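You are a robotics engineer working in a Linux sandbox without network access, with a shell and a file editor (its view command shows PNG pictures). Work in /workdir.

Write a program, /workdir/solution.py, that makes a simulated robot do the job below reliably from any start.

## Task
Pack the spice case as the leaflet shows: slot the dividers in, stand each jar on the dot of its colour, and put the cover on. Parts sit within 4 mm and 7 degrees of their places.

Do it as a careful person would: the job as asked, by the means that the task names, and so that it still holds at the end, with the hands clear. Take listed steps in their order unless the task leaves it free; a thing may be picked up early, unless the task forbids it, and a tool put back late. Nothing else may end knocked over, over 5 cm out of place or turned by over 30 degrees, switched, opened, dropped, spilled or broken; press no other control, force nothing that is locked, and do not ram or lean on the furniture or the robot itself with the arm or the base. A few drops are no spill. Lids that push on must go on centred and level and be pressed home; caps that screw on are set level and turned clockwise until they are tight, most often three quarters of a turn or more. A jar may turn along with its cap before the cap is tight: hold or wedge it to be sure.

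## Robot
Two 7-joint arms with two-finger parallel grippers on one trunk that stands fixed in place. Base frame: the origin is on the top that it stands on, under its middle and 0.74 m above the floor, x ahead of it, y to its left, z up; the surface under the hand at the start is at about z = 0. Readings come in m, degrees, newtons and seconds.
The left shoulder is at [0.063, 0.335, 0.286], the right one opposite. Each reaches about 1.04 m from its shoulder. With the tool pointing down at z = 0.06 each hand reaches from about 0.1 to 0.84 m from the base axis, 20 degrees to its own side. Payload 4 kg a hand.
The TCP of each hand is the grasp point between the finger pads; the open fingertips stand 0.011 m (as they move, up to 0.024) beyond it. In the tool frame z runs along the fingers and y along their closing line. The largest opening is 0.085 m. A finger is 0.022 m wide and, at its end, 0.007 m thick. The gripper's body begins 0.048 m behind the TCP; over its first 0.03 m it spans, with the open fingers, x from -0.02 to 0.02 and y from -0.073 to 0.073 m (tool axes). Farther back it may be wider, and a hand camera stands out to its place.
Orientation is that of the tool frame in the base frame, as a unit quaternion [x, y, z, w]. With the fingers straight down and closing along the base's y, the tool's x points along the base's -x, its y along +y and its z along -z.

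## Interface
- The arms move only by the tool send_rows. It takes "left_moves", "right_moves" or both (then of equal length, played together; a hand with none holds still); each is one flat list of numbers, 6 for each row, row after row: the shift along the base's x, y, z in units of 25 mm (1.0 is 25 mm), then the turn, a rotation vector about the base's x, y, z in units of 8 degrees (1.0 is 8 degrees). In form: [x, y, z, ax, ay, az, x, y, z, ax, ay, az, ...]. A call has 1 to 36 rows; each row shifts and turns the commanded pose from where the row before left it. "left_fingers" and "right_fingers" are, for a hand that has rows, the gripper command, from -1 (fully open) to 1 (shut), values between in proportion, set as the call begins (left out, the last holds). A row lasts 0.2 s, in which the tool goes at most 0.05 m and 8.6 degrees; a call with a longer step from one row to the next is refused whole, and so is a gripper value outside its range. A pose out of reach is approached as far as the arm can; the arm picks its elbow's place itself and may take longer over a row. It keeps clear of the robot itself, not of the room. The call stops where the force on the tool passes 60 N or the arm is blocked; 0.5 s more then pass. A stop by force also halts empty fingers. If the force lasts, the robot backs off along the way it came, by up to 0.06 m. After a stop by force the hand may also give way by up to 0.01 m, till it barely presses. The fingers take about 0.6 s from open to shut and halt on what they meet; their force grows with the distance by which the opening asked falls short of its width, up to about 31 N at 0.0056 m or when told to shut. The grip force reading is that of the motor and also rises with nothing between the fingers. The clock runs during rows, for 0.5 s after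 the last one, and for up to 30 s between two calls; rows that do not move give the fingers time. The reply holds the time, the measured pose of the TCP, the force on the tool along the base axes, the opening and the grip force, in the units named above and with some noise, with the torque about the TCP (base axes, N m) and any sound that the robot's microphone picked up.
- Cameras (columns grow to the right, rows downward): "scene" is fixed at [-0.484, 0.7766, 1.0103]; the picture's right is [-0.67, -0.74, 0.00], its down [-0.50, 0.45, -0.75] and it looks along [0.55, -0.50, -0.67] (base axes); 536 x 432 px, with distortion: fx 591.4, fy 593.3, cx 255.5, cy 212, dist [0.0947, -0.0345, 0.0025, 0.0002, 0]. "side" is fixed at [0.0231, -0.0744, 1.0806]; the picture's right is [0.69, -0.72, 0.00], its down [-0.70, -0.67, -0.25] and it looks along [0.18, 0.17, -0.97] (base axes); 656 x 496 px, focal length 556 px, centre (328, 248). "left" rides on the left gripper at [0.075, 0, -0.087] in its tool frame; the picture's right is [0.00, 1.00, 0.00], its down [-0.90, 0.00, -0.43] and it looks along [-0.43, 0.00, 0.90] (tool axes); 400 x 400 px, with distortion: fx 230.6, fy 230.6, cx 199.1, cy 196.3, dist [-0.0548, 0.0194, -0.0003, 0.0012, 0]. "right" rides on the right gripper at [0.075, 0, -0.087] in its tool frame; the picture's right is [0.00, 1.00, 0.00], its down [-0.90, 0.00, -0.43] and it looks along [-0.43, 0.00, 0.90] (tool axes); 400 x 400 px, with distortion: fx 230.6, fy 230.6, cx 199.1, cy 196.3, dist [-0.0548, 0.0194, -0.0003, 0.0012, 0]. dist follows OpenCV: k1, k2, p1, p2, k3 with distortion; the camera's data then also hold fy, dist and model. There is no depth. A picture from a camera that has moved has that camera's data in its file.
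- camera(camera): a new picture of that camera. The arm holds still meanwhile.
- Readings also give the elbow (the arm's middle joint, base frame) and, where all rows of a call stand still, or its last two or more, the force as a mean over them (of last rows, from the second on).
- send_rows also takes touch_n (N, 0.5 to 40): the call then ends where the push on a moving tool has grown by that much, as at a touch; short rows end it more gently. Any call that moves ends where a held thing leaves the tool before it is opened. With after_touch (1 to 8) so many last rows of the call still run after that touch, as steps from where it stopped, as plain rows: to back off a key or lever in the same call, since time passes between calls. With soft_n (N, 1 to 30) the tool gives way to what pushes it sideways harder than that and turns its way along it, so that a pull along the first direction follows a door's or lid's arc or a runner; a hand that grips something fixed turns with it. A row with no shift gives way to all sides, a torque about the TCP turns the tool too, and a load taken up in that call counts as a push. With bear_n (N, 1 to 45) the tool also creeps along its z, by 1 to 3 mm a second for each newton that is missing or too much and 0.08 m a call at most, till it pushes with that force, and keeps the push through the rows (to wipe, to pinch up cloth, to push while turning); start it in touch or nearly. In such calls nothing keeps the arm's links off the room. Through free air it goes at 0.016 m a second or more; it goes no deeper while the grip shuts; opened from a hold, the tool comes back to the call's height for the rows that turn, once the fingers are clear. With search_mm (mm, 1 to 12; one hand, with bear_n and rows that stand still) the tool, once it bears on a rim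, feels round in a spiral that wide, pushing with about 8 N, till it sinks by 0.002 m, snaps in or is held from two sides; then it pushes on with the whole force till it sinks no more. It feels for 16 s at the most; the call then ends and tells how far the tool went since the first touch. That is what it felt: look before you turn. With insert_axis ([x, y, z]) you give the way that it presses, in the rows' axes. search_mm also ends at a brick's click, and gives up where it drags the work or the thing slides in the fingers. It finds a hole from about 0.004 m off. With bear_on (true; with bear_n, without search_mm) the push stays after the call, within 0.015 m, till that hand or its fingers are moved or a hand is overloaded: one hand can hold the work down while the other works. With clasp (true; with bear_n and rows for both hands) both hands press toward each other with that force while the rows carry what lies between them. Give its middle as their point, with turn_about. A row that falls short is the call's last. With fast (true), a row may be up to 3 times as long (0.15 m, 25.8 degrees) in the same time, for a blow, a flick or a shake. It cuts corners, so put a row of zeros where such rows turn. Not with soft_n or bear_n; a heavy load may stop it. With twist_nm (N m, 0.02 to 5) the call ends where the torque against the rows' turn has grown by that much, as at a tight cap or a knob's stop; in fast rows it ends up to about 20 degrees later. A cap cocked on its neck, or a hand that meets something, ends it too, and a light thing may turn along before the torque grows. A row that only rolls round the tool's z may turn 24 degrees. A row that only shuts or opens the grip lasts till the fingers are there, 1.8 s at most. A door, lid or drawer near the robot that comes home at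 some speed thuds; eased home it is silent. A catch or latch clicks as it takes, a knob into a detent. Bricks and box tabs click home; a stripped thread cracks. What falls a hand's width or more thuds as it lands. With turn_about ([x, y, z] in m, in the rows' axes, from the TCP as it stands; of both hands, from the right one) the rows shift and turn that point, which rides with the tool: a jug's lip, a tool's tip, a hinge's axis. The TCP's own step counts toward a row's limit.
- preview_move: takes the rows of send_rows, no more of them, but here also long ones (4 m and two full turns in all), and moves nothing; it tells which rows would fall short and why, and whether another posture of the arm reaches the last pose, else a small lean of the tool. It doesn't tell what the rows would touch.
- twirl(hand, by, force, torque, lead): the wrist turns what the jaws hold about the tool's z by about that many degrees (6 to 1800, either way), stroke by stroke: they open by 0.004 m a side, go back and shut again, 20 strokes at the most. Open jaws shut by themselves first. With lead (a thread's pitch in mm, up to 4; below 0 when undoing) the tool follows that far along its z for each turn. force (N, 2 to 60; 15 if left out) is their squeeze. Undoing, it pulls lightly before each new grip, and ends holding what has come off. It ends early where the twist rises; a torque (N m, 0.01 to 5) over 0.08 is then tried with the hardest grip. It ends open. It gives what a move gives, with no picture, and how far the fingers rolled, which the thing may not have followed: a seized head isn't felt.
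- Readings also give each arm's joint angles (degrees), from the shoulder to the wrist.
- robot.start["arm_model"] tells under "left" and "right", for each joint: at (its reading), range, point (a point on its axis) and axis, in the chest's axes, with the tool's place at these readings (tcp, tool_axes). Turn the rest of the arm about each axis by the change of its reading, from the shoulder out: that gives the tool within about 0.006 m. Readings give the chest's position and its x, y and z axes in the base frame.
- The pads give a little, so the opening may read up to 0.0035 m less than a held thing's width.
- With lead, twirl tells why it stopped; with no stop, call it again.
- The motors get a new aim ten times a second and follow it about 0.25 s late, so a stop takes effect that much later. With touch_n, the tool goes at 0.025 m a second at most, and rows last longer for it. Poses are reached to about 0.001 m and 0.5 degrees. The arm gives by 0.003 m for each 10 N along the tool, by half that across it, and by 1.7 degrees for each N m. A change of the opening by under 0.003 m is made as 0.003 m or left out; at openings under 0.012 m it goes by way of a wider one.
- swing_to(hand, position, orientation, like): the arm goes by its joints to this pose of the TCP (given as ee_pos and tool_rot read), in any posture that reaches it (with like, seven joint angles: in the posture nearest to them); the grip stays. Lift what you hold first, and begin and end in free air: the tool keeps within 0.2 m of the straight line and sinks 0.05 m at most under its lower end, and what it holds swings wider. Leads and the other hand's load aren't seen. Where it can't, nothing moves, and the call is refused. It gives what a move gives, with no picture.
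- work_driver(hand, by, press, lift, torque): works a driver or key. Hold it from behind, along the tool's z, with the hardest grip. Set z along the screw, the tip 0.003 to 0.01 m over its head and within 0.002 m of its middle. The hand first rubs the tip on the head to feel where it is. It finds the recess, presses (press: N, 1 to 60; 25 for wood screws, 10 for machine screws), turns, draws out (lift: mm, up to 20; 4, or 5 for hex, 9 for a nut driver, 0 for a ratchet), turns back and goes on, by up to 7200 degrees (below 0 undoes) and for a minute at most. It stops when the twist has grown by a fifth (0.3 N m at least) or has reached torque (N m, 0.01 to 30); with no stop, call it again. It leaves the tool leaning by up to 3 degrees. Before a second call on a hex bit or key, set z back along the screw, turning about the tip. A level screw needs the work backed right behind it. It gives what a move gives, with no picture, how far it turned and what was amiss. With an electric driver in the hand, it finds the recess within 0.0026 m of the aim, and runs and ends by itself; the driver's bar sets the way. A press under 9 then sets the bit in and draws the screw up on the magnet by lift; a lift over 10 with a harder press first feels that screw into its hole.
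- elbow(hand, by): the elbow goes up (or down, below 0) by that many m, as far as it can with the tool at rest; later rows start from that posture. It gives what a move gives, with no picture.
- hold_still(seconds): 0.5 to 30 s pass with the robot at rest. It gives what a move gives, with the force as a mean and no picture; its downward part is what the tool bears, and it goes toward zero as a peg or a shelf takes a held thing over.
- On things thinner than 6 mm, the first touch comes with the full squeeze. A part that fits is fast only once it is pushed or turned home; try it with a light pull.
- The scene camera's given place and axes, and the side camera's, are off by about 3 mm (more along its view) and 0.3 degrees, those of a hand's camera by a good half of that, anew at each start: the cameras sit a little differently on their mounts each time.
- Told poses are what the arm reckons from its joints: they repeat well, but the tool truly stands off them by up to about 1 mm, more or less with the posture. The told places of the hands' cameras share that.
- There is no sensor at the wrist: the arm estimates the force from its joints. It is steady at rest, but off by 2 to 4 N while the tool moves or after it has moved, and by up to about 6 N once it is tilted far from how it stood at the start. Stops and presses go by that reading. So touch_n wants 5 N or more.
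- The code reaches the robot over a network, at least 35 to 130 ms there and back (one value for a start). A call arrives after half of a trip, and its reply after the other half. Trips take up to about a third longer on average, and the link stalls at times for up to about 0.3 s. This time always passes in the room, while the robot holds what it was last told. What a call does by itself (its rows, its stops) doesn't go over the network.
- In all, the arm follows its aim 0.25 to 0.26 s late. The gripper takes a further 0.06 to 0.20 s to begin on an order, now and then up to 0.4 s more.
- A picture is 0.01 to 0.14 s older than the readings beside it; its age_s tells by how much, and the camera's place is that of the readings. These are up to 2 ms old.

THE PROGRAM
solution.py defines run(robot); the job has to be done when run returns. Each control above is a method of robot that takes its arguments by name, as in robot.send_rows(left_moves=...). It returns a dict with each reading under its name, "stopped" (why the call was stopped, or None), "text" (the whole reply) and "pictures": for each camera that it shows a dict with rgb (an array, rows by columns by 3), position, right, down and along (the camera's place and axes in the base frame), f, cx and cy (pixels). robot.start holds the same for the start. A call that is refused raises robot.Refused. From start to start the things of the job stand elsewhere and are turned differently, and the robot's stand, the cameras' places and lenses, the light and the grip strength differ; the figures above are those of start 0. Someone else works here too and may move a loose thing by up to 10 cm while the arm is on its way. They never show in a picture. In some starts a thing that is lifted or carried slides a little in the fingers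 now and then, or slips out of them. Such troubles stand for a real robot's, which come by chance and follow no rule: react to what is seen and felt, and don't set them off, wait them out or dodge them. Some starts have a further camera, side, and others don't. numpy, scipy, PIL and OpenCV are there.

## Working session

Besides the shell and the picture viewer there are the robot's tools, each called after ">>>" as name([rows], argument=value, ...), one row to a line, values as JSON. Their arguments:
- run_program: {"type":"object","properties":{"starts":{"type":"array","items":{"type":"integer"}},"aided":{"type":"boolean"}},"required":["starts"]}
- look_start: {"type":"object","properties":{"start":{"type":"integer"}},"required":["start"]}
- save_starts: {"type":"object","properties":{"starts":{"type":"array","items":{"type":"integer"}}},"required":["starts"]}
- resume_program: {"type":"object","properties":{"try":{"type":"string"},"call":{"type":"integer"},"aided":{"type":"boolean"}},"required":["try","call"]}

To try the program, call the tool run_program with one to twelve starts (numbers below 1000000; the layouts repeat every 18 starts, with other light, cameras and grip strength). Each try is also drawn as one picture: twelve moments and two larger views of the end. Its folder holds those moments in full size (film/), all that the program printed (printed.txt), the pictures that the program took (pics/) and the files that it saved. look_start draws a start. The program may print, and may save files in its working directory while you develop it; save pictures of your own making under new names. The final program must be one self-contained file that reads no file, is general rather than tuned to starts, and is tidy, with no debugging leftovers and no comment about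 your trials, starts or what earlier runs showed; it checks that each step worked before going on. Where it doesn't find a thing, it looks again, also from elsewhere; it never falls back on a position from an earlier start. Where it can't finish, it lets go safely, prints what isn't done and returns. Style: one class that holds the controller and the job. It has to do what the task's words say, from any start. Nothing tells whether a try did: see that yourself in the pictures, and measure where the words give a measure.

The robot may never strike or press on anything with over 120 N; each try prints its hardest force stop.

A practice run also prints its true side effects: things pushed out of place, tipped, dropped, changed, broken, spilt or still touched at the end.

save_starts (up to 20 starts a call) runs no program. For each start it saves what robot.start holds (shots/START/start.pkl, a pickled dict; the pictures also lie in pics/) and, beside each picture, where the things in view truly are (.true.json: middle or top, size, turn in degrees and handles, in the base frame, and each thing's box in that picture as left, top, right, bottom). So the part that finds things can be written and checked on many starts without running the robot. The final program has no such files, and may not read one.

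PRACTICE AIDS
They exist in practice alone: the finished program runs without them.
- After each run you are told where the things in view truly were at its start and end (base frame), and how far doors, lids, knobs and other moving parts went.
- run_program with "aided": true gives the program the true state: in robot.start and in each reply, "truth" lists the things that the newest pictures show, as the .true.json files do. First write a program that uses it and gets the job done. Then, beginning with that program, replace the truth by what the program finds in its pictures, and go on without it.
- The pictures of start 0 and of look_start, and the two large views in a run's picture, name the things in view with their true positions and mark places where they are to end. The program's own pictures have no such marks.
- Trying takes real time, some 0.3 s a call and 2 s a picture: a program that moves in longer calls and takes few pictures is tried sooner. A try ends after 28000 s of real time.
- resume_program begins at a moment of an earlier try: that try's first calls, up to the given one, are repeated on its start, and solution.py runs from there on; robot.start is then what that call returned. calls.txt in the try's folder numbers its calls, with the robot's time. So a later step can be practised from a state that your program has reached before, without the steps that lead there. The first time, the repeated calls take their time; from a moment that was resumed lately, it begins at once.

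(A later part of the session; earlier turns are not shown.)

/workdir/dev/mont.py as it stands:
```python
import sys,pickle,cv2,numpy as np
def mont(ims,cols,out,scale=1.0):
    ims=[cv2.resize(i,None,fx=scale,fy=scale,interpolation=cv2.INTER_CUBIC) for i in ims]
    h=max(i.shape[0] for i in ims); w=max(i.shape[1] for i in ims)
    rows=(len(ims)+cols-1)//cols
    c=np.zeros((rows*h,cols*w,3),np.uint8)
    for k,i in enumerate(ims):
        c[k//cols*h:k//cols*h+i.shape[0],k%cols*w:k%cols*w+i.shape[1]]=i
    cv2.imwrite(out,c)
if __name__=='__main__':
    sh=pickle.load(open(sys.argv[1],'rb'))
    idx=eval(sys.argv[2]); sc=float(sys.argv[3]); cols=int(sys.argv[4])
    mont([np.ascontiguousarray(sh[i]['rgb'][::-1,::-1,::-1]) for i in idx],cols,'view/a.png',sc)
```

```bash
cd /workdir; cat src/b_see.py
```

```text
    # ------------------------------------------------------------------ shapes

    @staticmethod
    def shape(name):
        """A thing in its own frame: solids (boxes and cylinders), edges, round sides and groups of colour marks."""
        def marked(look, points):
            return [(look, point) for point in points]

        solids, edges, sides, marks = [], [], [], []
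        if name == "case":
            solids = [(shift(s * 0.0858, 0, 0.025), (0.00175, 0.059, 0.025)) for s in (-1, 1)]
            solids += [(shift(0, s * 0.0573, 0.025), (0.0875, 0.00175, 0.025)) for s in (-1, 1)]
            solids += [(shift(z=FLOOR / 2), (0.0875, 0.059, FLOOR / 2))]
            outer = box_edges(0.0875, 0.059, 0, RIM)
            edges = outer[:4] + outer[8:] + loop(rectangle(0.0862, 0.0577, RIM)) + box_edges(0.084, 0.0555, FLOOR, RIM)
            marks = [marked("walnut", rectangle(0.085, 0.03, 0.03) + rectangle(0.06, 0.056, 0.03) + rectangle(0.02, 0.056, 0.03)), []]
            for jar, (i, j) in CELLS.items():
                edges += loop(circle(0.0165, FLOOR, i * CELL, j * CELL, 20))
                marks[1] += marked(jar, circle(0.009, FLOOR, i * CELL, j * CELL, 3))
        elif name == "cover":
            solids = [(shift(z=0.025), (0.092, 0.0635, 0.025)), (shift(z=0.06), (0.03, 0.003, 0.015))]
            edges = box_edges(0.0918, 0.0633, 0, 0.05) + loop(rectangle(0.028, 0.003, 0.075))[::2]
            edges += loop(rectangle(0.035, 0.003, 0.05))
            marks = [marked("teal", rectangle(0.085, 0.056, 0.05) + rectangle(0.085, 0.02, 0.05)
                            + rectangle(0.03, 0.056, 0.05) + rectangle(0.085, 0.056, 0.008)),
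                     marked("no teal", rectangle(0.11, 0.03, 0.025) + rectangle(0.05, 0.082, 0.025)
                            + [(x, 0, 0.064) for x in (-0.02, -0.01, 0, 0.01, 0.02)])]
        elif name == "leaflet":
            slope = turn(y=28.4)
            solids = [(slope @ shift(0.003, 0, 0.15), (0.003, 0.21, 0.151)), (shift(0.13, 0, 0.06), (0.06, 0.21, 0.06))]
            edges = loop(list(apply(slope @ shift(z=0.15) @ turn(y=90), rectangle(0.15, 0.21, 0))))
            heights = (0.008, 0.1, 0.2)
            marks = [marked("white", apply(slope, [(0, y, z) for y in (-0.2, -0.1, 0, 0.1, 0.2) for z in heights])),
                     marked("no white", [(-0.02, y, 0) for y in (-0.15, -0.05, 0.05, 0.15)]
                            + list(apply(slope, [(0, y, z) for y in (-0.23, 0.23) for z in heights])))]
        elif name == "pads":
            for s in (-1, 1):
                edges += [((0.0102, s * 0.0432, 0.0085), (0.0102, s * 0.049, 0.0085)),
                          ((0.0072, s * 0.04235, 0.0105), (-0.005, s * 0.04235, 0.0105)),
                          ((-0.0108, s * 0.0425, 0.0035), (-0.0108, s * 0.0425, -0.0225)),
                          ((0.0112, s * 0.0489, 0.0045), (0.0112, s * 0.0489, -0.0235)),
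                          ((0.0112, s * 0.04375, 0.0045), (0.0112, s * 0.04375, -0.0235)),
                          ((0.0112, s * 0.044, -0.0266), (0.0112, s * 0.0485, -0.0266))]
        elif name in DIVIDERS:
            half = 0.083 if name == DIVIDERS[0] else 0.0545
            solids = [(shift(z=0.022), (half, 0.0015, 0.022))]
            notches = [(x, 0.024, 0.04) for x in (-CELL / 2, CELL / 2)] if name == DIVIDERS[0] else [(0, 0.004, 0.02)]
            edges = box_edges(half, 0.0015, 0, 0.044) + [((x + dx, y, low), (x + dx, y, high)) for x, low, high in notches
                                                         for dx in (-0.002, 0.002) for y in (-0.0015, 0.0015)]
            along = np.linspace(0.004 - half, half - 0.004, 6)
            marks = [marked("birch", [(x, 0, z) for x in along for z in (0.022, 0.037)]),
                     marked("no birch", [(s * (half + 0.009), 0, z) for s in (-1, 1) for z in (0.005, 0.02, 0.035)]),
                     marked("edge", [(x, 0, 0.044) for x in along] + [(s * half, 0, z) for s in (-1, 1) for z in (0.01, 0.03)]),
                     marked("ground", rectangle(half * 0.7, 0.04, 0))]
        else:
            solids = [(shift(z=0.0215), (0.025, 0.0215)), (shift(z=0.045), (0.021, 0.003)), (shift(z=0.06), (0.018, 0.01))]
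            for radius, z in ((0.0178, 0.07), (0.0178, 0.0544), (0.025, 0.043), (0.025, 0.006)):
                edges += loop(circle(radius, z))
            sides = [(0.0248, 0.007, 0.042), (0.0178, 0.056, 0.069)]
            marks = [marked(name, circle(0.011, 0.063, count=7) + circle(0.017, 0.036, count=3) + circle(0.017, 0.01, count=3)),
                     marked("no " + name, circle(0.045, 0.035, count=8) + circle(0.034, 0.07, count=4))]
            if name == "pepper":
                marks.append(marked("ground", circle(0.05, 0.01, count=8)))
        return SimpleNamespace(solids=solids, edges=np.array(edges), sides=sides, marks=marks)

    @staticmethod
    def hand_balls(opening):
        """Balls (x, y, z, radius) in the tool frame that cover the wrist, the camera and the fingers."""
        end, half = fingertip(opening), opening / 2
        balls = [(0, 0, -z, 0.042) for z in (0.125, 0.16, 0.2, 0.24, 0.28, 0.32)]
        balls += [(0.083, 0, -0.1, 0.022), (0.055, 0, -0.115, 0.014), (-0.04, 0, -0.097, 0.025), (0, 0, -0.07, 0.024)]
        for s in (-1, 1):
            balls += [(x, s * (half + 0.0035), end - z, 0.004) for x in (-0.007, 0.007) for z in (0.004, 0.012)]
            balls += [(x, s * (half + 0.007), end - 0.024, 0.007) for x in (-0.004, 0.004)]
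            balls += [(x, s * (half + 0.016), end - 0.047, 0.013) for x in (-0.006, 0.006)]
            balls += [(0, s * (0.036 + 0.22 * opening), end - 0.07, 0.02), (0, s * 0.05, -0.075, 0.02),
                      (0.06, s * 0.025, -0.157, 0.025)]
        return np.array(balls)

    @staticmethod
    def hand_solids(tool, opening):
        """The boxes of a gripper that can stand in a camera's way."""
        end, half = fingertip(opening), opening / 2
        solids = [(shift(z=-0.078), (0.022, 0.062, 0.032)), (shift(z=-0.24), (0.045, 0.14))]
        for s in (-1, 1):
            solids += [(shift(0, s * (half + 0.0045), end - 0.019), (0.0115, 0.005, 0.0195)),
                       (shift(0, s * (half + 0.012), end - 0.03), (0.009, 0.007, 0.018)),
                       (shift(0, s * (half * 0.8 + 0.03), end - 0.062), (0.02, 0.026, 0.024))]
        return [(tool @ place, size) for place, size in solids]

    def solids(self, poses):
        return [(pose @ place, size) for name, pose in poses.items() for place, size in self.shapes[name].solids]

    # ------------------------------------------------------------------ pictures

    def develop(self, hand, shot):
        """An undistorted picture in log colours, with the tool's pose and both grippers' solids."""
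        lens = np.array([[shot["f"], 0, shot["cx"] - 0.5], [0, shot["f"], shot["cy"] - 0.5], [0, 0, 1]])
        taken = lens.copy()
        taken[1, 1] = shot.get("fy", shot["f"])
        maps = cv2.initUndistortRectifyMap(taken, np.array(shot.get("dist", np.zeros(5))), None, lens,
                                           shot["rgb"].shape[1::-1], cv2.CV_32FC1)
        rgb = cv2.remap(shot["rgb"].astype(np.float32), *maps, cv2.INTER_CUBIC, borderMode=cv2.BORDER_REPLICATE).clip(0)
        axes = Rotation.from_matrix(np.array([shot["right"], shot["down"], shot["along"]]).T).as_matrix()
        self.tool[hand][:3, :3] = axes @ CAMERA_MOUNT[:3, :3].T
        level = np.log(cv2.GaussianBlur(rgb, (0, 0), 1.0) + 4)
        bright = level.max(-1) - np.percentile(level[:len(level) // 2].max(-1), 80)
        tone = cv2.GaussianBlur(rgb, (0, 0), 0.6)
        picture = SimpleNamespace(
            hand=hand, tool=self.tool[hand].copy(), focal=shot["f"], centre=lens[:2, 2], size=np.array(rgb.shape[1::-1]),
            tone=2.5 * tone - 1.5 * tone.mean(-1, keepdims=True), matches={},
            colour=np.dstack([level[..., 0] - level[..., 1], level[..., 2] - level[..., 1], bright]),
            grippers=sum((self.hand_solids(self.tool[h], self.width[h]) for h in HANDS), []))
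        pixels = np.dstack(np.meshgrid(*(np.arange(1.5, n, 4) for n in picture.size)))
        rays = np.dstack([(pixels - picture.centre) / picture.focal, np.ones(pixels.shape[:2])])
        eye = self.eye(picture)
        clear = ~self.hidden(eye[:3, 3], apply(eye, rays.reshape(-1, 3)), picture.grippers, 0.002)
        picture.clear = cv2.resize(clear.reshape(rays.shape[:2]).astype(np.float32), rgb.shape[1::-1])
        return picture

    def eye(self, picture):
        return picture.tool @ self.mount[picture.hand]

    def project(self, picture, points):
        """Pixels of points, their depths, and which of them fall inside the picture."""
        local = apply(inv(self.eye(picture)), points)
        depth = np.maximum(local[..., 2], 1e-3)
        pixels = local[..., :2] / depth[..., None] * picture.focal + picture.centre
        return pixels, depth, (depth > 0.04) & ((pixels > 3) & (pixels < picture.size - 4)).all(-1)

    def match(self, picture, look):
        """How well each pixel fits a look, from 0 to 1: a colour, its absence, or being near a sharp edge."""
        if look not in picture.matches:
            if look == "edge":
                slope = sum((cv2.Sobel(picture.tone, -1, *order, scale=1 / 8) ** 2).sum(-1) for order in ((1, 0), (0, 1)))
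                match = cv2.dilate(slope / (slope + (0.1 * (picture.tone.mean(-1) + 25)) ** 2), np.ones((3, 3)))
            elif look.startswith("no "):
                match = 1 - self.match(picture, look[3:])
            else:
                middle, tolerance = COLOURS[look]
                match = 1 / (1 + (((picture.colour - self.table[picture.hand] - middle) / tolerance) ** 2).sum(-1) ** 3)
            picture.matches[look] = match.astype(np.float32)
        return picture.matches[look]

    @staticmethod
    def hidden(eye, points, solids, margin):
        """Which points lie behind solids that are grown by a margin."""
        blocked = np.zeros(len(points), bool)
        for pose, size in solids:
            start, ray = (eye - pose[:3, 3]) @ pose[:3, :3], (points - eye) @ pose[:3, :3] + 1e-9
            half = np.array((size[0],) * (3 - len(size)) + tuple(size)) + margin
            a, b = (-half - start) / ray, (half - start) / ray
            enter, leave = np.minimum(a, b).max(1), np.maximum(a, b).min(1)
            if len(size) == 2:
                square = (ray[:, :2] ** 2).sum(1)
                middle = -(ray[:, :2] @ start[:2]) / square
                root = np.sqrt(np.maximum(middle ** 2 - (start[:2] @ start[:2] - half[0] ** 2) / square, 0))
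                enter, leave = np.maximum(enter, middle - root), np.minimum(leave, middle + root)
            blocked |= (enter < leave) & (enter < 1) & (enter > 0)
        return blocked

    # ------------------------------------------------------------------ fitting shapes to edges

    def outline(self, name, pose, picture, others):
        """Points on the edges of a thing that the picture can show, and their directions."""
        shape, eye = self.shapes[name], self.eye(picture)[:3, 3]
        edges = list(shape.edges)
        local = apply(inv(pose), [eye])[0]
        for (radius, low, high), s in itertools.product(shape.sides, (-1, 1)):
            if norm(local[:2]) > radius:
                a = np.radians(heading(local)) + s * np.arccos(radius / norm(local[:2]))
                edges.append([(radius * np.cos(a), radius * np.sin(a), z) for z in (low, high)])
        edges = apply(pose, np.array(edges))
        spans = edges[:, 1] - edges[:, 0]
        spacing = 4 * norm(pose[:3, 3] - eye) / picture.focal
        counts = np.ceil(norm(spans, axis=1) / spacing).astype(int)
        which = np.repeat(np.arange(len(edges)), counts)
        points = edges[which, 0] + spans[which] * np.concatenate([(np.arange(n) + 0.5) / n for n in counts])[:, None]
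        steps = spans[which] / counts[which, None]
        keep = self.project(picture, points)[2] & ~self.hidden(eye, points, self.solids({name: pose}), -0.0004)
        if name != "pads":
            keep[keep] = ~self.hidden(eye, points[keep], picture.grippers + self.solids(others), 0.001)
        return points[keep], steps[keep]

    def edge_data(self, name, pose, picture, others, reach):
        """Per outline point: the offsets and strengths of the picture's edges across it, and
        how many pixels the point moves across its edge for each metre that it moves in space."""
        points, steps = self.outline(name, pose, picture, others)
        if len(points) < 3:
            return None
        pixels, depth, _ = self.project(picture, points)
        along = self.project(picture, points + steps)[0] - pixels
        weight = np.minimum(norm(along, axis=1) / 4, 1)
        along = unit(along)
        across = along[:, ::-1] * (-1, 1)
        offsets = np.arange(-reach - 1.5, reach + 1.6, 0.5)
        lines = [(pixels + k * along)[:, None] + offsets[:, None] * across[:, None] for k in (-1.5, 0, 1.5)]
        profile = sum(cv2.remap(picture.tone, line.astype(np.float32), None, cv2.INTER_LINEAR,
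                                borderMode=cv2.BORDER_REPLICATE) for line in lines) / 3
        slope = norm(profile[:, 3:] - profile[:, :-3], axis=-1) / 1.5
        before, here, after = slope[:, :-2], slope[:, 1:-1], slope[:, 2:]
        faint = 0.06 * (profile[:, 2:-3].mean(-1) + 25)
        peaks = np.where((here > before) & (here >= after), here ** 2 / (here ** 2 + faint ** 2), 0)
        places = offsets[2:-3] + 0.25 + 0.25 * (after - before) / np.maximum(2 * here - before - after, 1e-6)
        best = np.argsort(-peaks, axis=1)[:, :2 + int(reach / 2.5)]
        tilt = -(across * (pixels - picture.centre)).sum(1) / picture.focal
        gain = np.column_stack([across, tilt]) @ self.eye(picture)[:3, :3].T * (picture.focal / depth)[:, None]
        return SimpleNamespace(points=points, gain=gain, weight=weight, strength=np.take_along_axis(peaks, best, 1),
                               offset=np.take_along_axis(places, best, 1).clip(-reach - 1, reach + 1))

    @staticmethod
    def guess(name, pose, spread, axes=None):
        """A thing's pose with its uncertainty: three shifts and three turns, along the given axes."""
        if axes is None:
            axes = shift(*apply(pose, [(0, 0, 0.03)])[0])
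        return SimpleNamespace(name=name, prior=pose, pose=pose, axes=axes, spread=np.array(spread, float),
                               change=np.zeros(6), quality=0.0, seen=0.0)

    @staticmethod
    def nudge(guess, change):
        guess.change = guess.change + change
        step = guess.change * guess.spread
        guess.pose = guess.axes @ shift(*step[:3]) @ turn(*step[3:]) @ inv(guess.axes) @ guess.prior

    @staticmethod
    def slopes(guess, data):
        """Pixels that each outline point moves for one spread of each of the guess's six freedoms."""
        axes = guess.axes[:3, :3]
        moment = np.cross(data.points - guess.axes[:3, 3], data.gain)
        return np.hstack([data.gain @ axes, np.radians(moment @ axes)]) * guess.spread

    def snap(self, guess, pictures, others):
        """Searches within the guess's uncertainty for the pose whose outline meets the most edges."""
        nearest = min(norm(self.eye(p)[:3, 3] - guess.pose[:3, 3]) / p.focal for p in pictures)
        reach = float(np.clip(np.ceil((2.5 * guess.spread[:3].max() + 0.0015 * guess.spread[3:].max()) / nearest), 4, 22))
        found = [d for d in (self.edge_data(guess.name, guess.pose, p, others, reach) for p in pictures) if d]
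        if not found:
            return
        slopes = np.vstack([self.slopes(guess, d) for d in found])
        offset, strength = np.vstack([d.offset for d in found]), np.vstack([d.strength * d.weight[:, None] for d in found])
        grid = np.arange(-reach - 3, reach + 3, 0.25, dtype=np.float32)
        apart = (grid[:, None] - offset[:, None].astype(np.float32)) ** 2
        pool = np.zeros((1, 6))
        for width in (reach, reach / 2, 3.0, 1.8, 1.1, 0.7):
            scatter = np.linalg.cholesky(inv(slopes.T @ slopes / len(slopes) * 3 / width ** 2 + np.eye(6) * 0.7))
            pool = np.vstack([pool, np.repeat(pool, 1200 // len(pool), 0) + self.random.normal(size=(1200, 6)) @ scatter.T])
            table = (strength[:, None] / (1 + apart / (0.5 + 0.25 * width) ** 2)).max(-1)
            cells = ((pool @ slopes.T - grid[0]) * 4 + 0.5).astype(int).clip(0, len(grid) - 1)
            score = table[np.arange(len(table)), cells].sum(1) - ((pool + guess.change) ** 2).sum(1)
            pool = pool[np.argsort(-score)[:30]]
        self.nudge(guess, pool[0])

    def polish(self, guesses, pictures, others):
        """Fits all guesses together by least squares; every picture but the first may be a little out of place."""
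        size = 6 * len(guesses) + 3 * len(pictures)
        slack = np.zeros((len(pictures), 3))
        for width in (1.5, 1.1, 0.8, 0.8):
            normal = np.eye(size)
            pull = -np.concatenate([g.change for g in guesses] + [slack.ravel()])
            for i, guess in enumerate(guesses):
                scene = {**others, **{g.name: g.pose for g in guesses if g is not guess}}
                met = guess.seen = 0.0
                for j, picture in enumerate(pictures):
                    data = self.edge_data(guess.name, guess.pose, picture, scene, 4)
                    if not data:
                        continue
                    give = -data.gain * (0.0 if j == 0 else 0.0003 if picture.hand == pictures[0].hand else 0.001)
                    rows = np.zeros((len(give), size))
                    rows[:, 6 * i:6 * i + 6] = self.slopes(guess, data)
                    rows[:, 6 * len(guesses) + 3 * j:][:, :3] = give
                    miss = data.offset - (give @ slack[j])[:, None]
                    fit = data.strength / (1 + (miss / width) ** 2) ** 2
                    miss, fit = np.take_along_axis(miss, fit.argmax(1)[:, None], 1)[:, 0], fit.max(1) * data.weight
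                    normal += (rows.T * fit) @ rows
                    pull += (rows.T * fit) @ miss
                    met, guess.seen = met + np.sqrt(fit * data.weight).sum(), guess.seen + data.weight.sum()
                guess.quality = met / (guess.seen + 3)
            step = 1.3 * np.linalg.solve(normal, pull)
            slack += step[6 * len(guesses):].reshape(-1, 3)
            for i, guess in enumerate(guesses):
                self.nudge(guess, step[6 * i:6 * i + 6])

    def fit(self, guesses, pictures, others):
        for guess in guesses:
            self.snap(guess, pictures, {**others, **{g.name: g.pose for g in guesses if g is not guess}})
        self.polish(guesses, pictures, others)
        return guesses

    def calibrate(self, hand, pictures):
        """Takes the table's colour as the camera's reference, and finds its true mount from the open finger pads."""
        colours = np.vstack([p.colour[:p.size[1] // 2:3, ::3].reshape(-1, 3) for p in pictures])
        wood = (np.abs(colours - (0.22, -0.42, 0)) < (0.2, 0.32, 0.45)).all(1)
        self.table[hand] = np.median(colours[wood], axis=0) * (1, 1, 0)
        steady = [SimpleNamespace(**{**vars(p), "tool": np.eye(4)}) for p in pictures]
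        pads = self.guess("pads", np.eye(4), (0.002, 0.002, 0.002, 0.2, 0.2, 0.2), shift(*CAMERA_MOUNT[:3, 3]))
        self.fit([pads], steady, {})
        self.mount[hand] = inv(pads.pose) @ self.mount[hand]
        return pads
```

```bash
cd /workdir; cat src/c_find.py; cat dev/off.py; cat dev/t6.py; cat dev/t9.py
```

```text
    # ------------------------------------------------------------------ finding things

    def evidence(self, pictures, look, points):
        """How much the pictures show a look at these points (rows by columns by 3)."""
        total = count = 0.0
        for picture in pictures:
            pixels, _, inside = self.project(picture, points)
            pixels = pixels.astype(np.float32)
            inside = inside * cv2.remap(picture.clear, pixels, None, cv2.INTER_NEAREST)
            total = total + inside * cv2.remap(self.match(picture, look), pixels, None, cv2.INTER_LINEAR)
            count = count + inside
        return (total / (count + 0.1)).astype(np.float32)

    def colouring(self, name, pose, pictures):
        """How well the pictures' colours fit the thing at a pose, from 0 to 1."""
        groups = [np.mean([self.evidence(pictures, look, apply(pose, [[point]])) for look, point in group])
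                  for group in self.shapes[name].marks]
        return np.prod(groups) ** (1 / len(groups))

    def scan(self, name, pictures, stances, area, count):
        """The poses in an area (x from, x to, y from, y to) at which all groups of the thing's marks fit best."""
        step, marks = 0.004, self.shapes[name].marks
        pad = int(max(norm(point) for group in marks for _, point in group) / step) + 2
        xs, ys = (np.arange(low - pad * step, high + pad * step, step) for low, high in (area[:2], area[2:]))
        floor = np.dstack([*np.meshgrid(xs, ys, indexing="ij"), np.zeros((len(xs), len(ys)))])
        layers, peaks = {}, []

        def layer(look, point):
            i, j, k = np.round(point / step).astype(int)
            if (look, k) not in layers:
                layers[look, k] = self.evidence(pictures, look, floor + (0, 0, k * step))
            return layers[look, k][pad + i:len(xs) - pad + i, pad + j:len(ys) - pad + j]

        for stance in stances:
            score = np.prod([np.mean([layer(look, apply(stance, [point])[0]) for look, point in group], 0) for group in marks], 0)
            tops = np.argwhere((score == cv2.dilate(score, np.ones((9, 9)))) & (score > 0.25 ** len(marks)))
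            for i, j in tops[np.argsort(-score[tuple(tops.T)])[:count]]:
                peaks.append((score[i, j], shift(xs[pad + i], ys[pad + j]) @ stance))
        chosen = []
        for _, pose in sorted(peaks, key=lambda peak: -peak[0]):
            if len(chosen) < count and not any(self.alike(name, pose, other, 0.02, 25) for other in chosen):
                chosen.append(pose)
        return chosen

    @staticmethod
    def alike(name, a, b, distance, degrees):
        """Whether two poses of a thing are nearly the same, its symmetries aside."""
        turned = angle(a[:3, 2], b[:3, 2])
        if name not in CELLS:
            twist = angle(a[:3, 0], b[:3, 0])
            turned = max(turned, twist if name == "case" else min(twist, 180 - twist))
        return turned < degrees and norm(apply(a, [(0, 0, 0.025)]) - apply(b, [(0, 0, 0.025)])) < distance

    @staticmethod
    def stances(name):
        """The ways in which a thing can rest on or just above the table."""
        if name in CELLS:
            return [shift(z=0.005)] + [shift(z=0.029) @ turn(z=z) @ turn(y=90) @ shift(z=-0.035) for z in range(0, 360, 30)]
        if name == "leaflet":
            return [turn(z=z) for z in range(-30, 31, 5)]
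        if name == "case":
            return [turn(z=z) for z in range(0, 360, 6)]
        return [shift(z=0.008) @ turn(z=z) for z in range(0, 180, 4)]

    def loose_guess(self, name, pose, scale=1.0):
        """A guess for a thing that rests somewhere near a pose."""
        if name in CELLS:
            spread, axes = (0.005, 0.005, 0.005, 9, 9, 0), pose @ shift(z=0.035)
        elif name in DIVIDERS:
            spread, axes = (0.005, 0.004, 0.003, 1, 0.5, 3), pose @ shift(z=0.022)
        elif name == "cover":
            spread, axes = (0.006, 0.006, 0.003, 2.5, 2.5, 3), pose @ shift(z=0.04)
        else:
            spread, axes = (0.005, 0.005, 0, 0, 0, 3), pose
        return self.guess(name, pose, np.multiply(spread, scale), axes)

    def find(self, name, pictures, others, area=(-0.05, 0.75, -0.75, 0.75), count=14):
        """The pose at which the thing fits the pictures best, or None if it fits nowhere."""
        best = None
        for rank, pose in enumerate(self.scan(name, pictures, self.stances(name), area, count)):
            if rank > 1 and best and best.quality > 0.63:
                break
            guess = self.fit([self.loose_guess(name, pose)], pictures, others)[0]
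            if guess.quality > 0.4:
                guess = self.fit([self.loose_guess(name, guess.pose, 0.6)], pictures, others)[0]
            guess.colour = self.colouring(name, guess.pose, pictures)
            guess.rank = rank
            taken = any(self.alike(name, guess.pose, pose, 0.03, 180) for other, pose in others.items() if other in DIVIDERS)
            if not taken and (not best or guess.quality + guess.colour > best.quality + best.colour):
                best = guess
        return best

import pickle,cv2,numpy as np,sys,glob,time
sys.path.insert(0,'/workdir/dev')
np.set_printoptions(precision=2,suppress=True,linewidth=200)
import os
src=''.join(open(f).read() for f in sorted(glob.glob('/workdir/src/[a-c]_*.py')))
exec(compile(src,'core','exec'))
from mont import mont
NAMES=['case','cover','leaflet','pads',*DIVIDERS,*CELLS]
def blank():
    P=Packer.__new__(Packer)
    P.shapes={n:P.shape(n) for n in NAMES}; P.mount={h:CAMERA_MOUNT for h in HANDS}; P.table={h:np.array([.19,-.4,0]) for h in HANDS}
    P.random=np.random.default_rng(0); P.tool={}; P.width={}; P.things={}; P.packed={}
    return P
def dev(P,p):
    for h in HANDS:
        T=shift(*p['state'][h+'_ee_pos']); T[:3,:3]=Rotation.from_quat(p['state'][h+'_tool_rot']).as_matrix(); P.tool[h]=T; P.width[h]=p['state'][h+'_grip_width']
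    q=P.develop(p['hand'],p); q.raw=p; q.name=p['name']; return q
def truth(p):
    out={};tilt={};k=0
    for t in p['truth']:
        n=t['name']; c=np.array(t['centre'])
        if n=='spice case': key,h='case',.025
        elif n=='spice case cover': key,h='cover',.0375
        elif n=='long divider': key,h=n,.022
        elif n=='cross divider': k+=1; key,h=DIVIDERS[k],.022
        elif 'leaflet' in n: out['leaflet']=shift(c[0]-0.0965,c[1],0); tilt['leaflet']=0; continue
        elif n.endswith(' jar'): key,h=n[:-4],.035
        else: continue
        out[key]=shift(*c)@turn(z=t['yaw'])@shift(z=-h); tilt[key]=t['tilt']
    return out,tilt
def undist(p):
    K=np.array([[p['f'],0,p['cx']-.5],[0,p['f'],p['cy']-.5],[0,0,1]])
    return cv2.undistort(np.ascontiguousarray(p['rgb'][:,:,::-1]),K,np.array(p['dist']))
def draw(P,q,poses,scale=2,crop=None,gamma=0.8,others=None):
    im=cv2.resize((255*(undist(q.raw)/255.)**gamma).astype(np.uint8),None,fx=scale,fy=scale,interpolation=cv2.INTER_CUBIC)
    for n,T in poses.items():
        pts,_=P.outline(n,T,q,{k:v for k,v in {**(others or {}),**poses}.items() if k!=n})
        if len(pts)==0: continue
        for u in P.project(q,pts)[0]:
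            cv2.circle(im,tuple(np.round(((u+.5)*scale-.5)*16).astype(int)),16,(255,255,0) if n!='case' else (0,255,0),-1,cv2.LINE_AA,4)
    if crop is not None:
        c=P.project(q,np.array([crop[0]]))[0][0]; r=crop[1]
        c=np.clip(c,r,400-r); a=np.round((c-r)*scale).astype(int); im=im[a[1]:a[1]+int(2*r*scale),a[0]:a[0]+int(2*r*scale)]
    return np.ascontiguousarray(im[::-1,::-1])
RUNS=['006_start0','007_start19','007_start20','007_start22','007_start24','007_start27','007_start28']
def load(s,cal=True):
    sh=pickle.load(open(f'/workdir/runs/{s}/shots.pkl','rb')); P=blank(); qs=[dev(P,p) for p in sh]
    if cal:
        for h in HANDS: P.calibrate(h,[q for q in qs if q.hand==h and q.name=='survey'])
    return P,qs
from off import *
def err(name,T,Tt,tilt):
    h={'case':.025,'cover':.0375,'leaflet':0}.get(name,.035 if name in CELLS else .022)
    d=(apply(T,[(0,0,h)])-apply(Tt,[(0,0,h)]))[0]*1000
    dy=wrap(heading(T[:3,0])-heading(Tt[:3,0])); dy=dy if name=='case' else (dy+90)%180-90
    return d, angle(T[:3,2],UP)-tilt, 0 if name in CELLS else dy
def alltruth(qs):
    T={};tl={}
    for q in qs:
        a,b=truth(q.raw)
        if DIVIDERS[1] in a and DIVIDERS[2] not in a: a.pop(DIVIDERS[1])
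        T.update(a); tl.update(b)
    return T,tl
if __name__=='__main__':
  for s in sys.argv[1:] or RUNS:
    P,qs=load(s); sv=[q for q in qs if q.name=='survey']; T,tl=alltruth(sv); print(s); found={}
    line=''
    for name in ['leaflet','case','cover',*DIVIDERS,*CELLS]:
        t=time.time(); g=P.find(name,sv,found)
        if not g: print('  ',name,'NONE'); continue
        k=name if name not in DIVIDERS[1:] else min(DIVIDERS[1:],key=lambda k:norm(T[k][:3,3]-g.pose[:3,3]))
        e=err(name,g.pose,T[k],tl[k]); found[name]=g.pose
        if norm(e[0])>6 or abs(e[1])>8 or abs(e[2])>4: print('   BAD %-9s'%name[:9],e[0].round(1),'tilt %d %+.1f yaw %+.1f'%(tl[k],e[1],e[2]),'q %.2f c %.2f n %d'%(g.quality,g.colour,g.seen))
        line+='%s %d q%.0f c%.0f | '%(name[:3],g.rank,g.quality*100,g.colour*100)
    print('  ',line)
from off import *
from t6 import err
def case_shape(P,packed):
    sh=P.shape('case')
    for n,T in packed.items():
        o=P.shapes[n]; sh.solids+=[(T@a,b) for a,b in o.solids]; sh.edges=np.vstack([sh.edges,apply(T,o.edges)])
    P.shapes['case']=sh
ims=[]
for s in sys.argv[1:] or RUNS:
    P,qs=load(s); packed={}; print(s)
    for i,q in enumerate(qs):
        kind,_,n=q.name.partition(' '); n={'cross divider 1':DIVIDERS[1],'cross divider 2':DIVIDERS[2]}.get(n,n)
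        T,tl=truth(q.raw)
        def pick(T,n,near):
            ks=[k for k in T if k==n or (n in DIVIDERS[1:] and k in DIVIDERS[1:])]
            return min(ks,key=lambda k:norm(T[k][:3,3]-near[:3,3])) if ks else None
        if kind=='hover' and not qs[i+1].name.startswith('hover'):
            pics=[q]+([qs[i+1]] if qs[i+1].name.startswith('observe') else [])
            T,tl=truth(pics[-1].raw); case_shape(P,packed)
            held=q.tool@q.raw['held'][q.hand][1]; k=pick(T,n,held)
            C=shift(.002,-.002)@T['case']@shift(z=-T['case'][2,3])@turn(z=1)
            gh=P.guess(n,held,(.003,.0003,.004,2 if n in CELLS else .5,4,.3),q.tool@shift(z=.015)); gc=P.guess('case',C,(.003,.003,0,0,0,2),C)
            t=time.time(); P.fit([gh,gc],pics,{}); t=time.time()-t
            e=err(n,gh.pose,T[k],tl[k]); ec=err('case',gc.pose,T['case'],0); R=q.tool[:3,:3]@np.eye(3); fl=lambda v:np.r_[(v@turn(z=heading(R[:,1])-90)[:3,:3])[:2],v[2]]
            print('  %-7s'%n[:7],'rel',fl(e[0]-ec[0]).round(1),'case',fl(ec[0]).round(1)[:2],'tilt %d %+.1f yaw %+.1f'%(tl[k],e[1],e[2]-ec[2]*(n not in CELLS)),'slide',(gh.change*gh.spread*[1e3,1e3,1e3,1,1,1])[[0,2,3,4]].round(1),'q %.2f/%d %.2f/%d c %.2f'%(gh.quality,gh.seen,gc.quality,gc.seen,P.colouring(n,gh.pose,pics)),'%.1fs'%t)
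            if s==(sys.argv[1:] or RUNS)[-1]: ims+=[draw(P,p,{n:gh.pose,'case':gc.pose},2,(apply(gc.pose,[(0,0,.05)])[0],130),0.7) for p in pics]
        if kind=='after' and 'case' in T and n!='cover':
            k=pick(T,n,q.tool@shift(z=.13))
            if k and norm((inv(T['case'])@T[k])[:2,3])<.08 and tl[k]<2 and T[k][2,3]<.008:
                rel=inv(T['case'])@T[k]
                if n in DIVIDERS: rel=shift(np.round(rel[0,3]/.0285)*.0285,0,FLOOR)@turn(z=0 if n==DIVIDERS[0] else 90)
                packed[n]=rel
mont(ims[:12],4,'/workdir/view/a.png',0.75)
```

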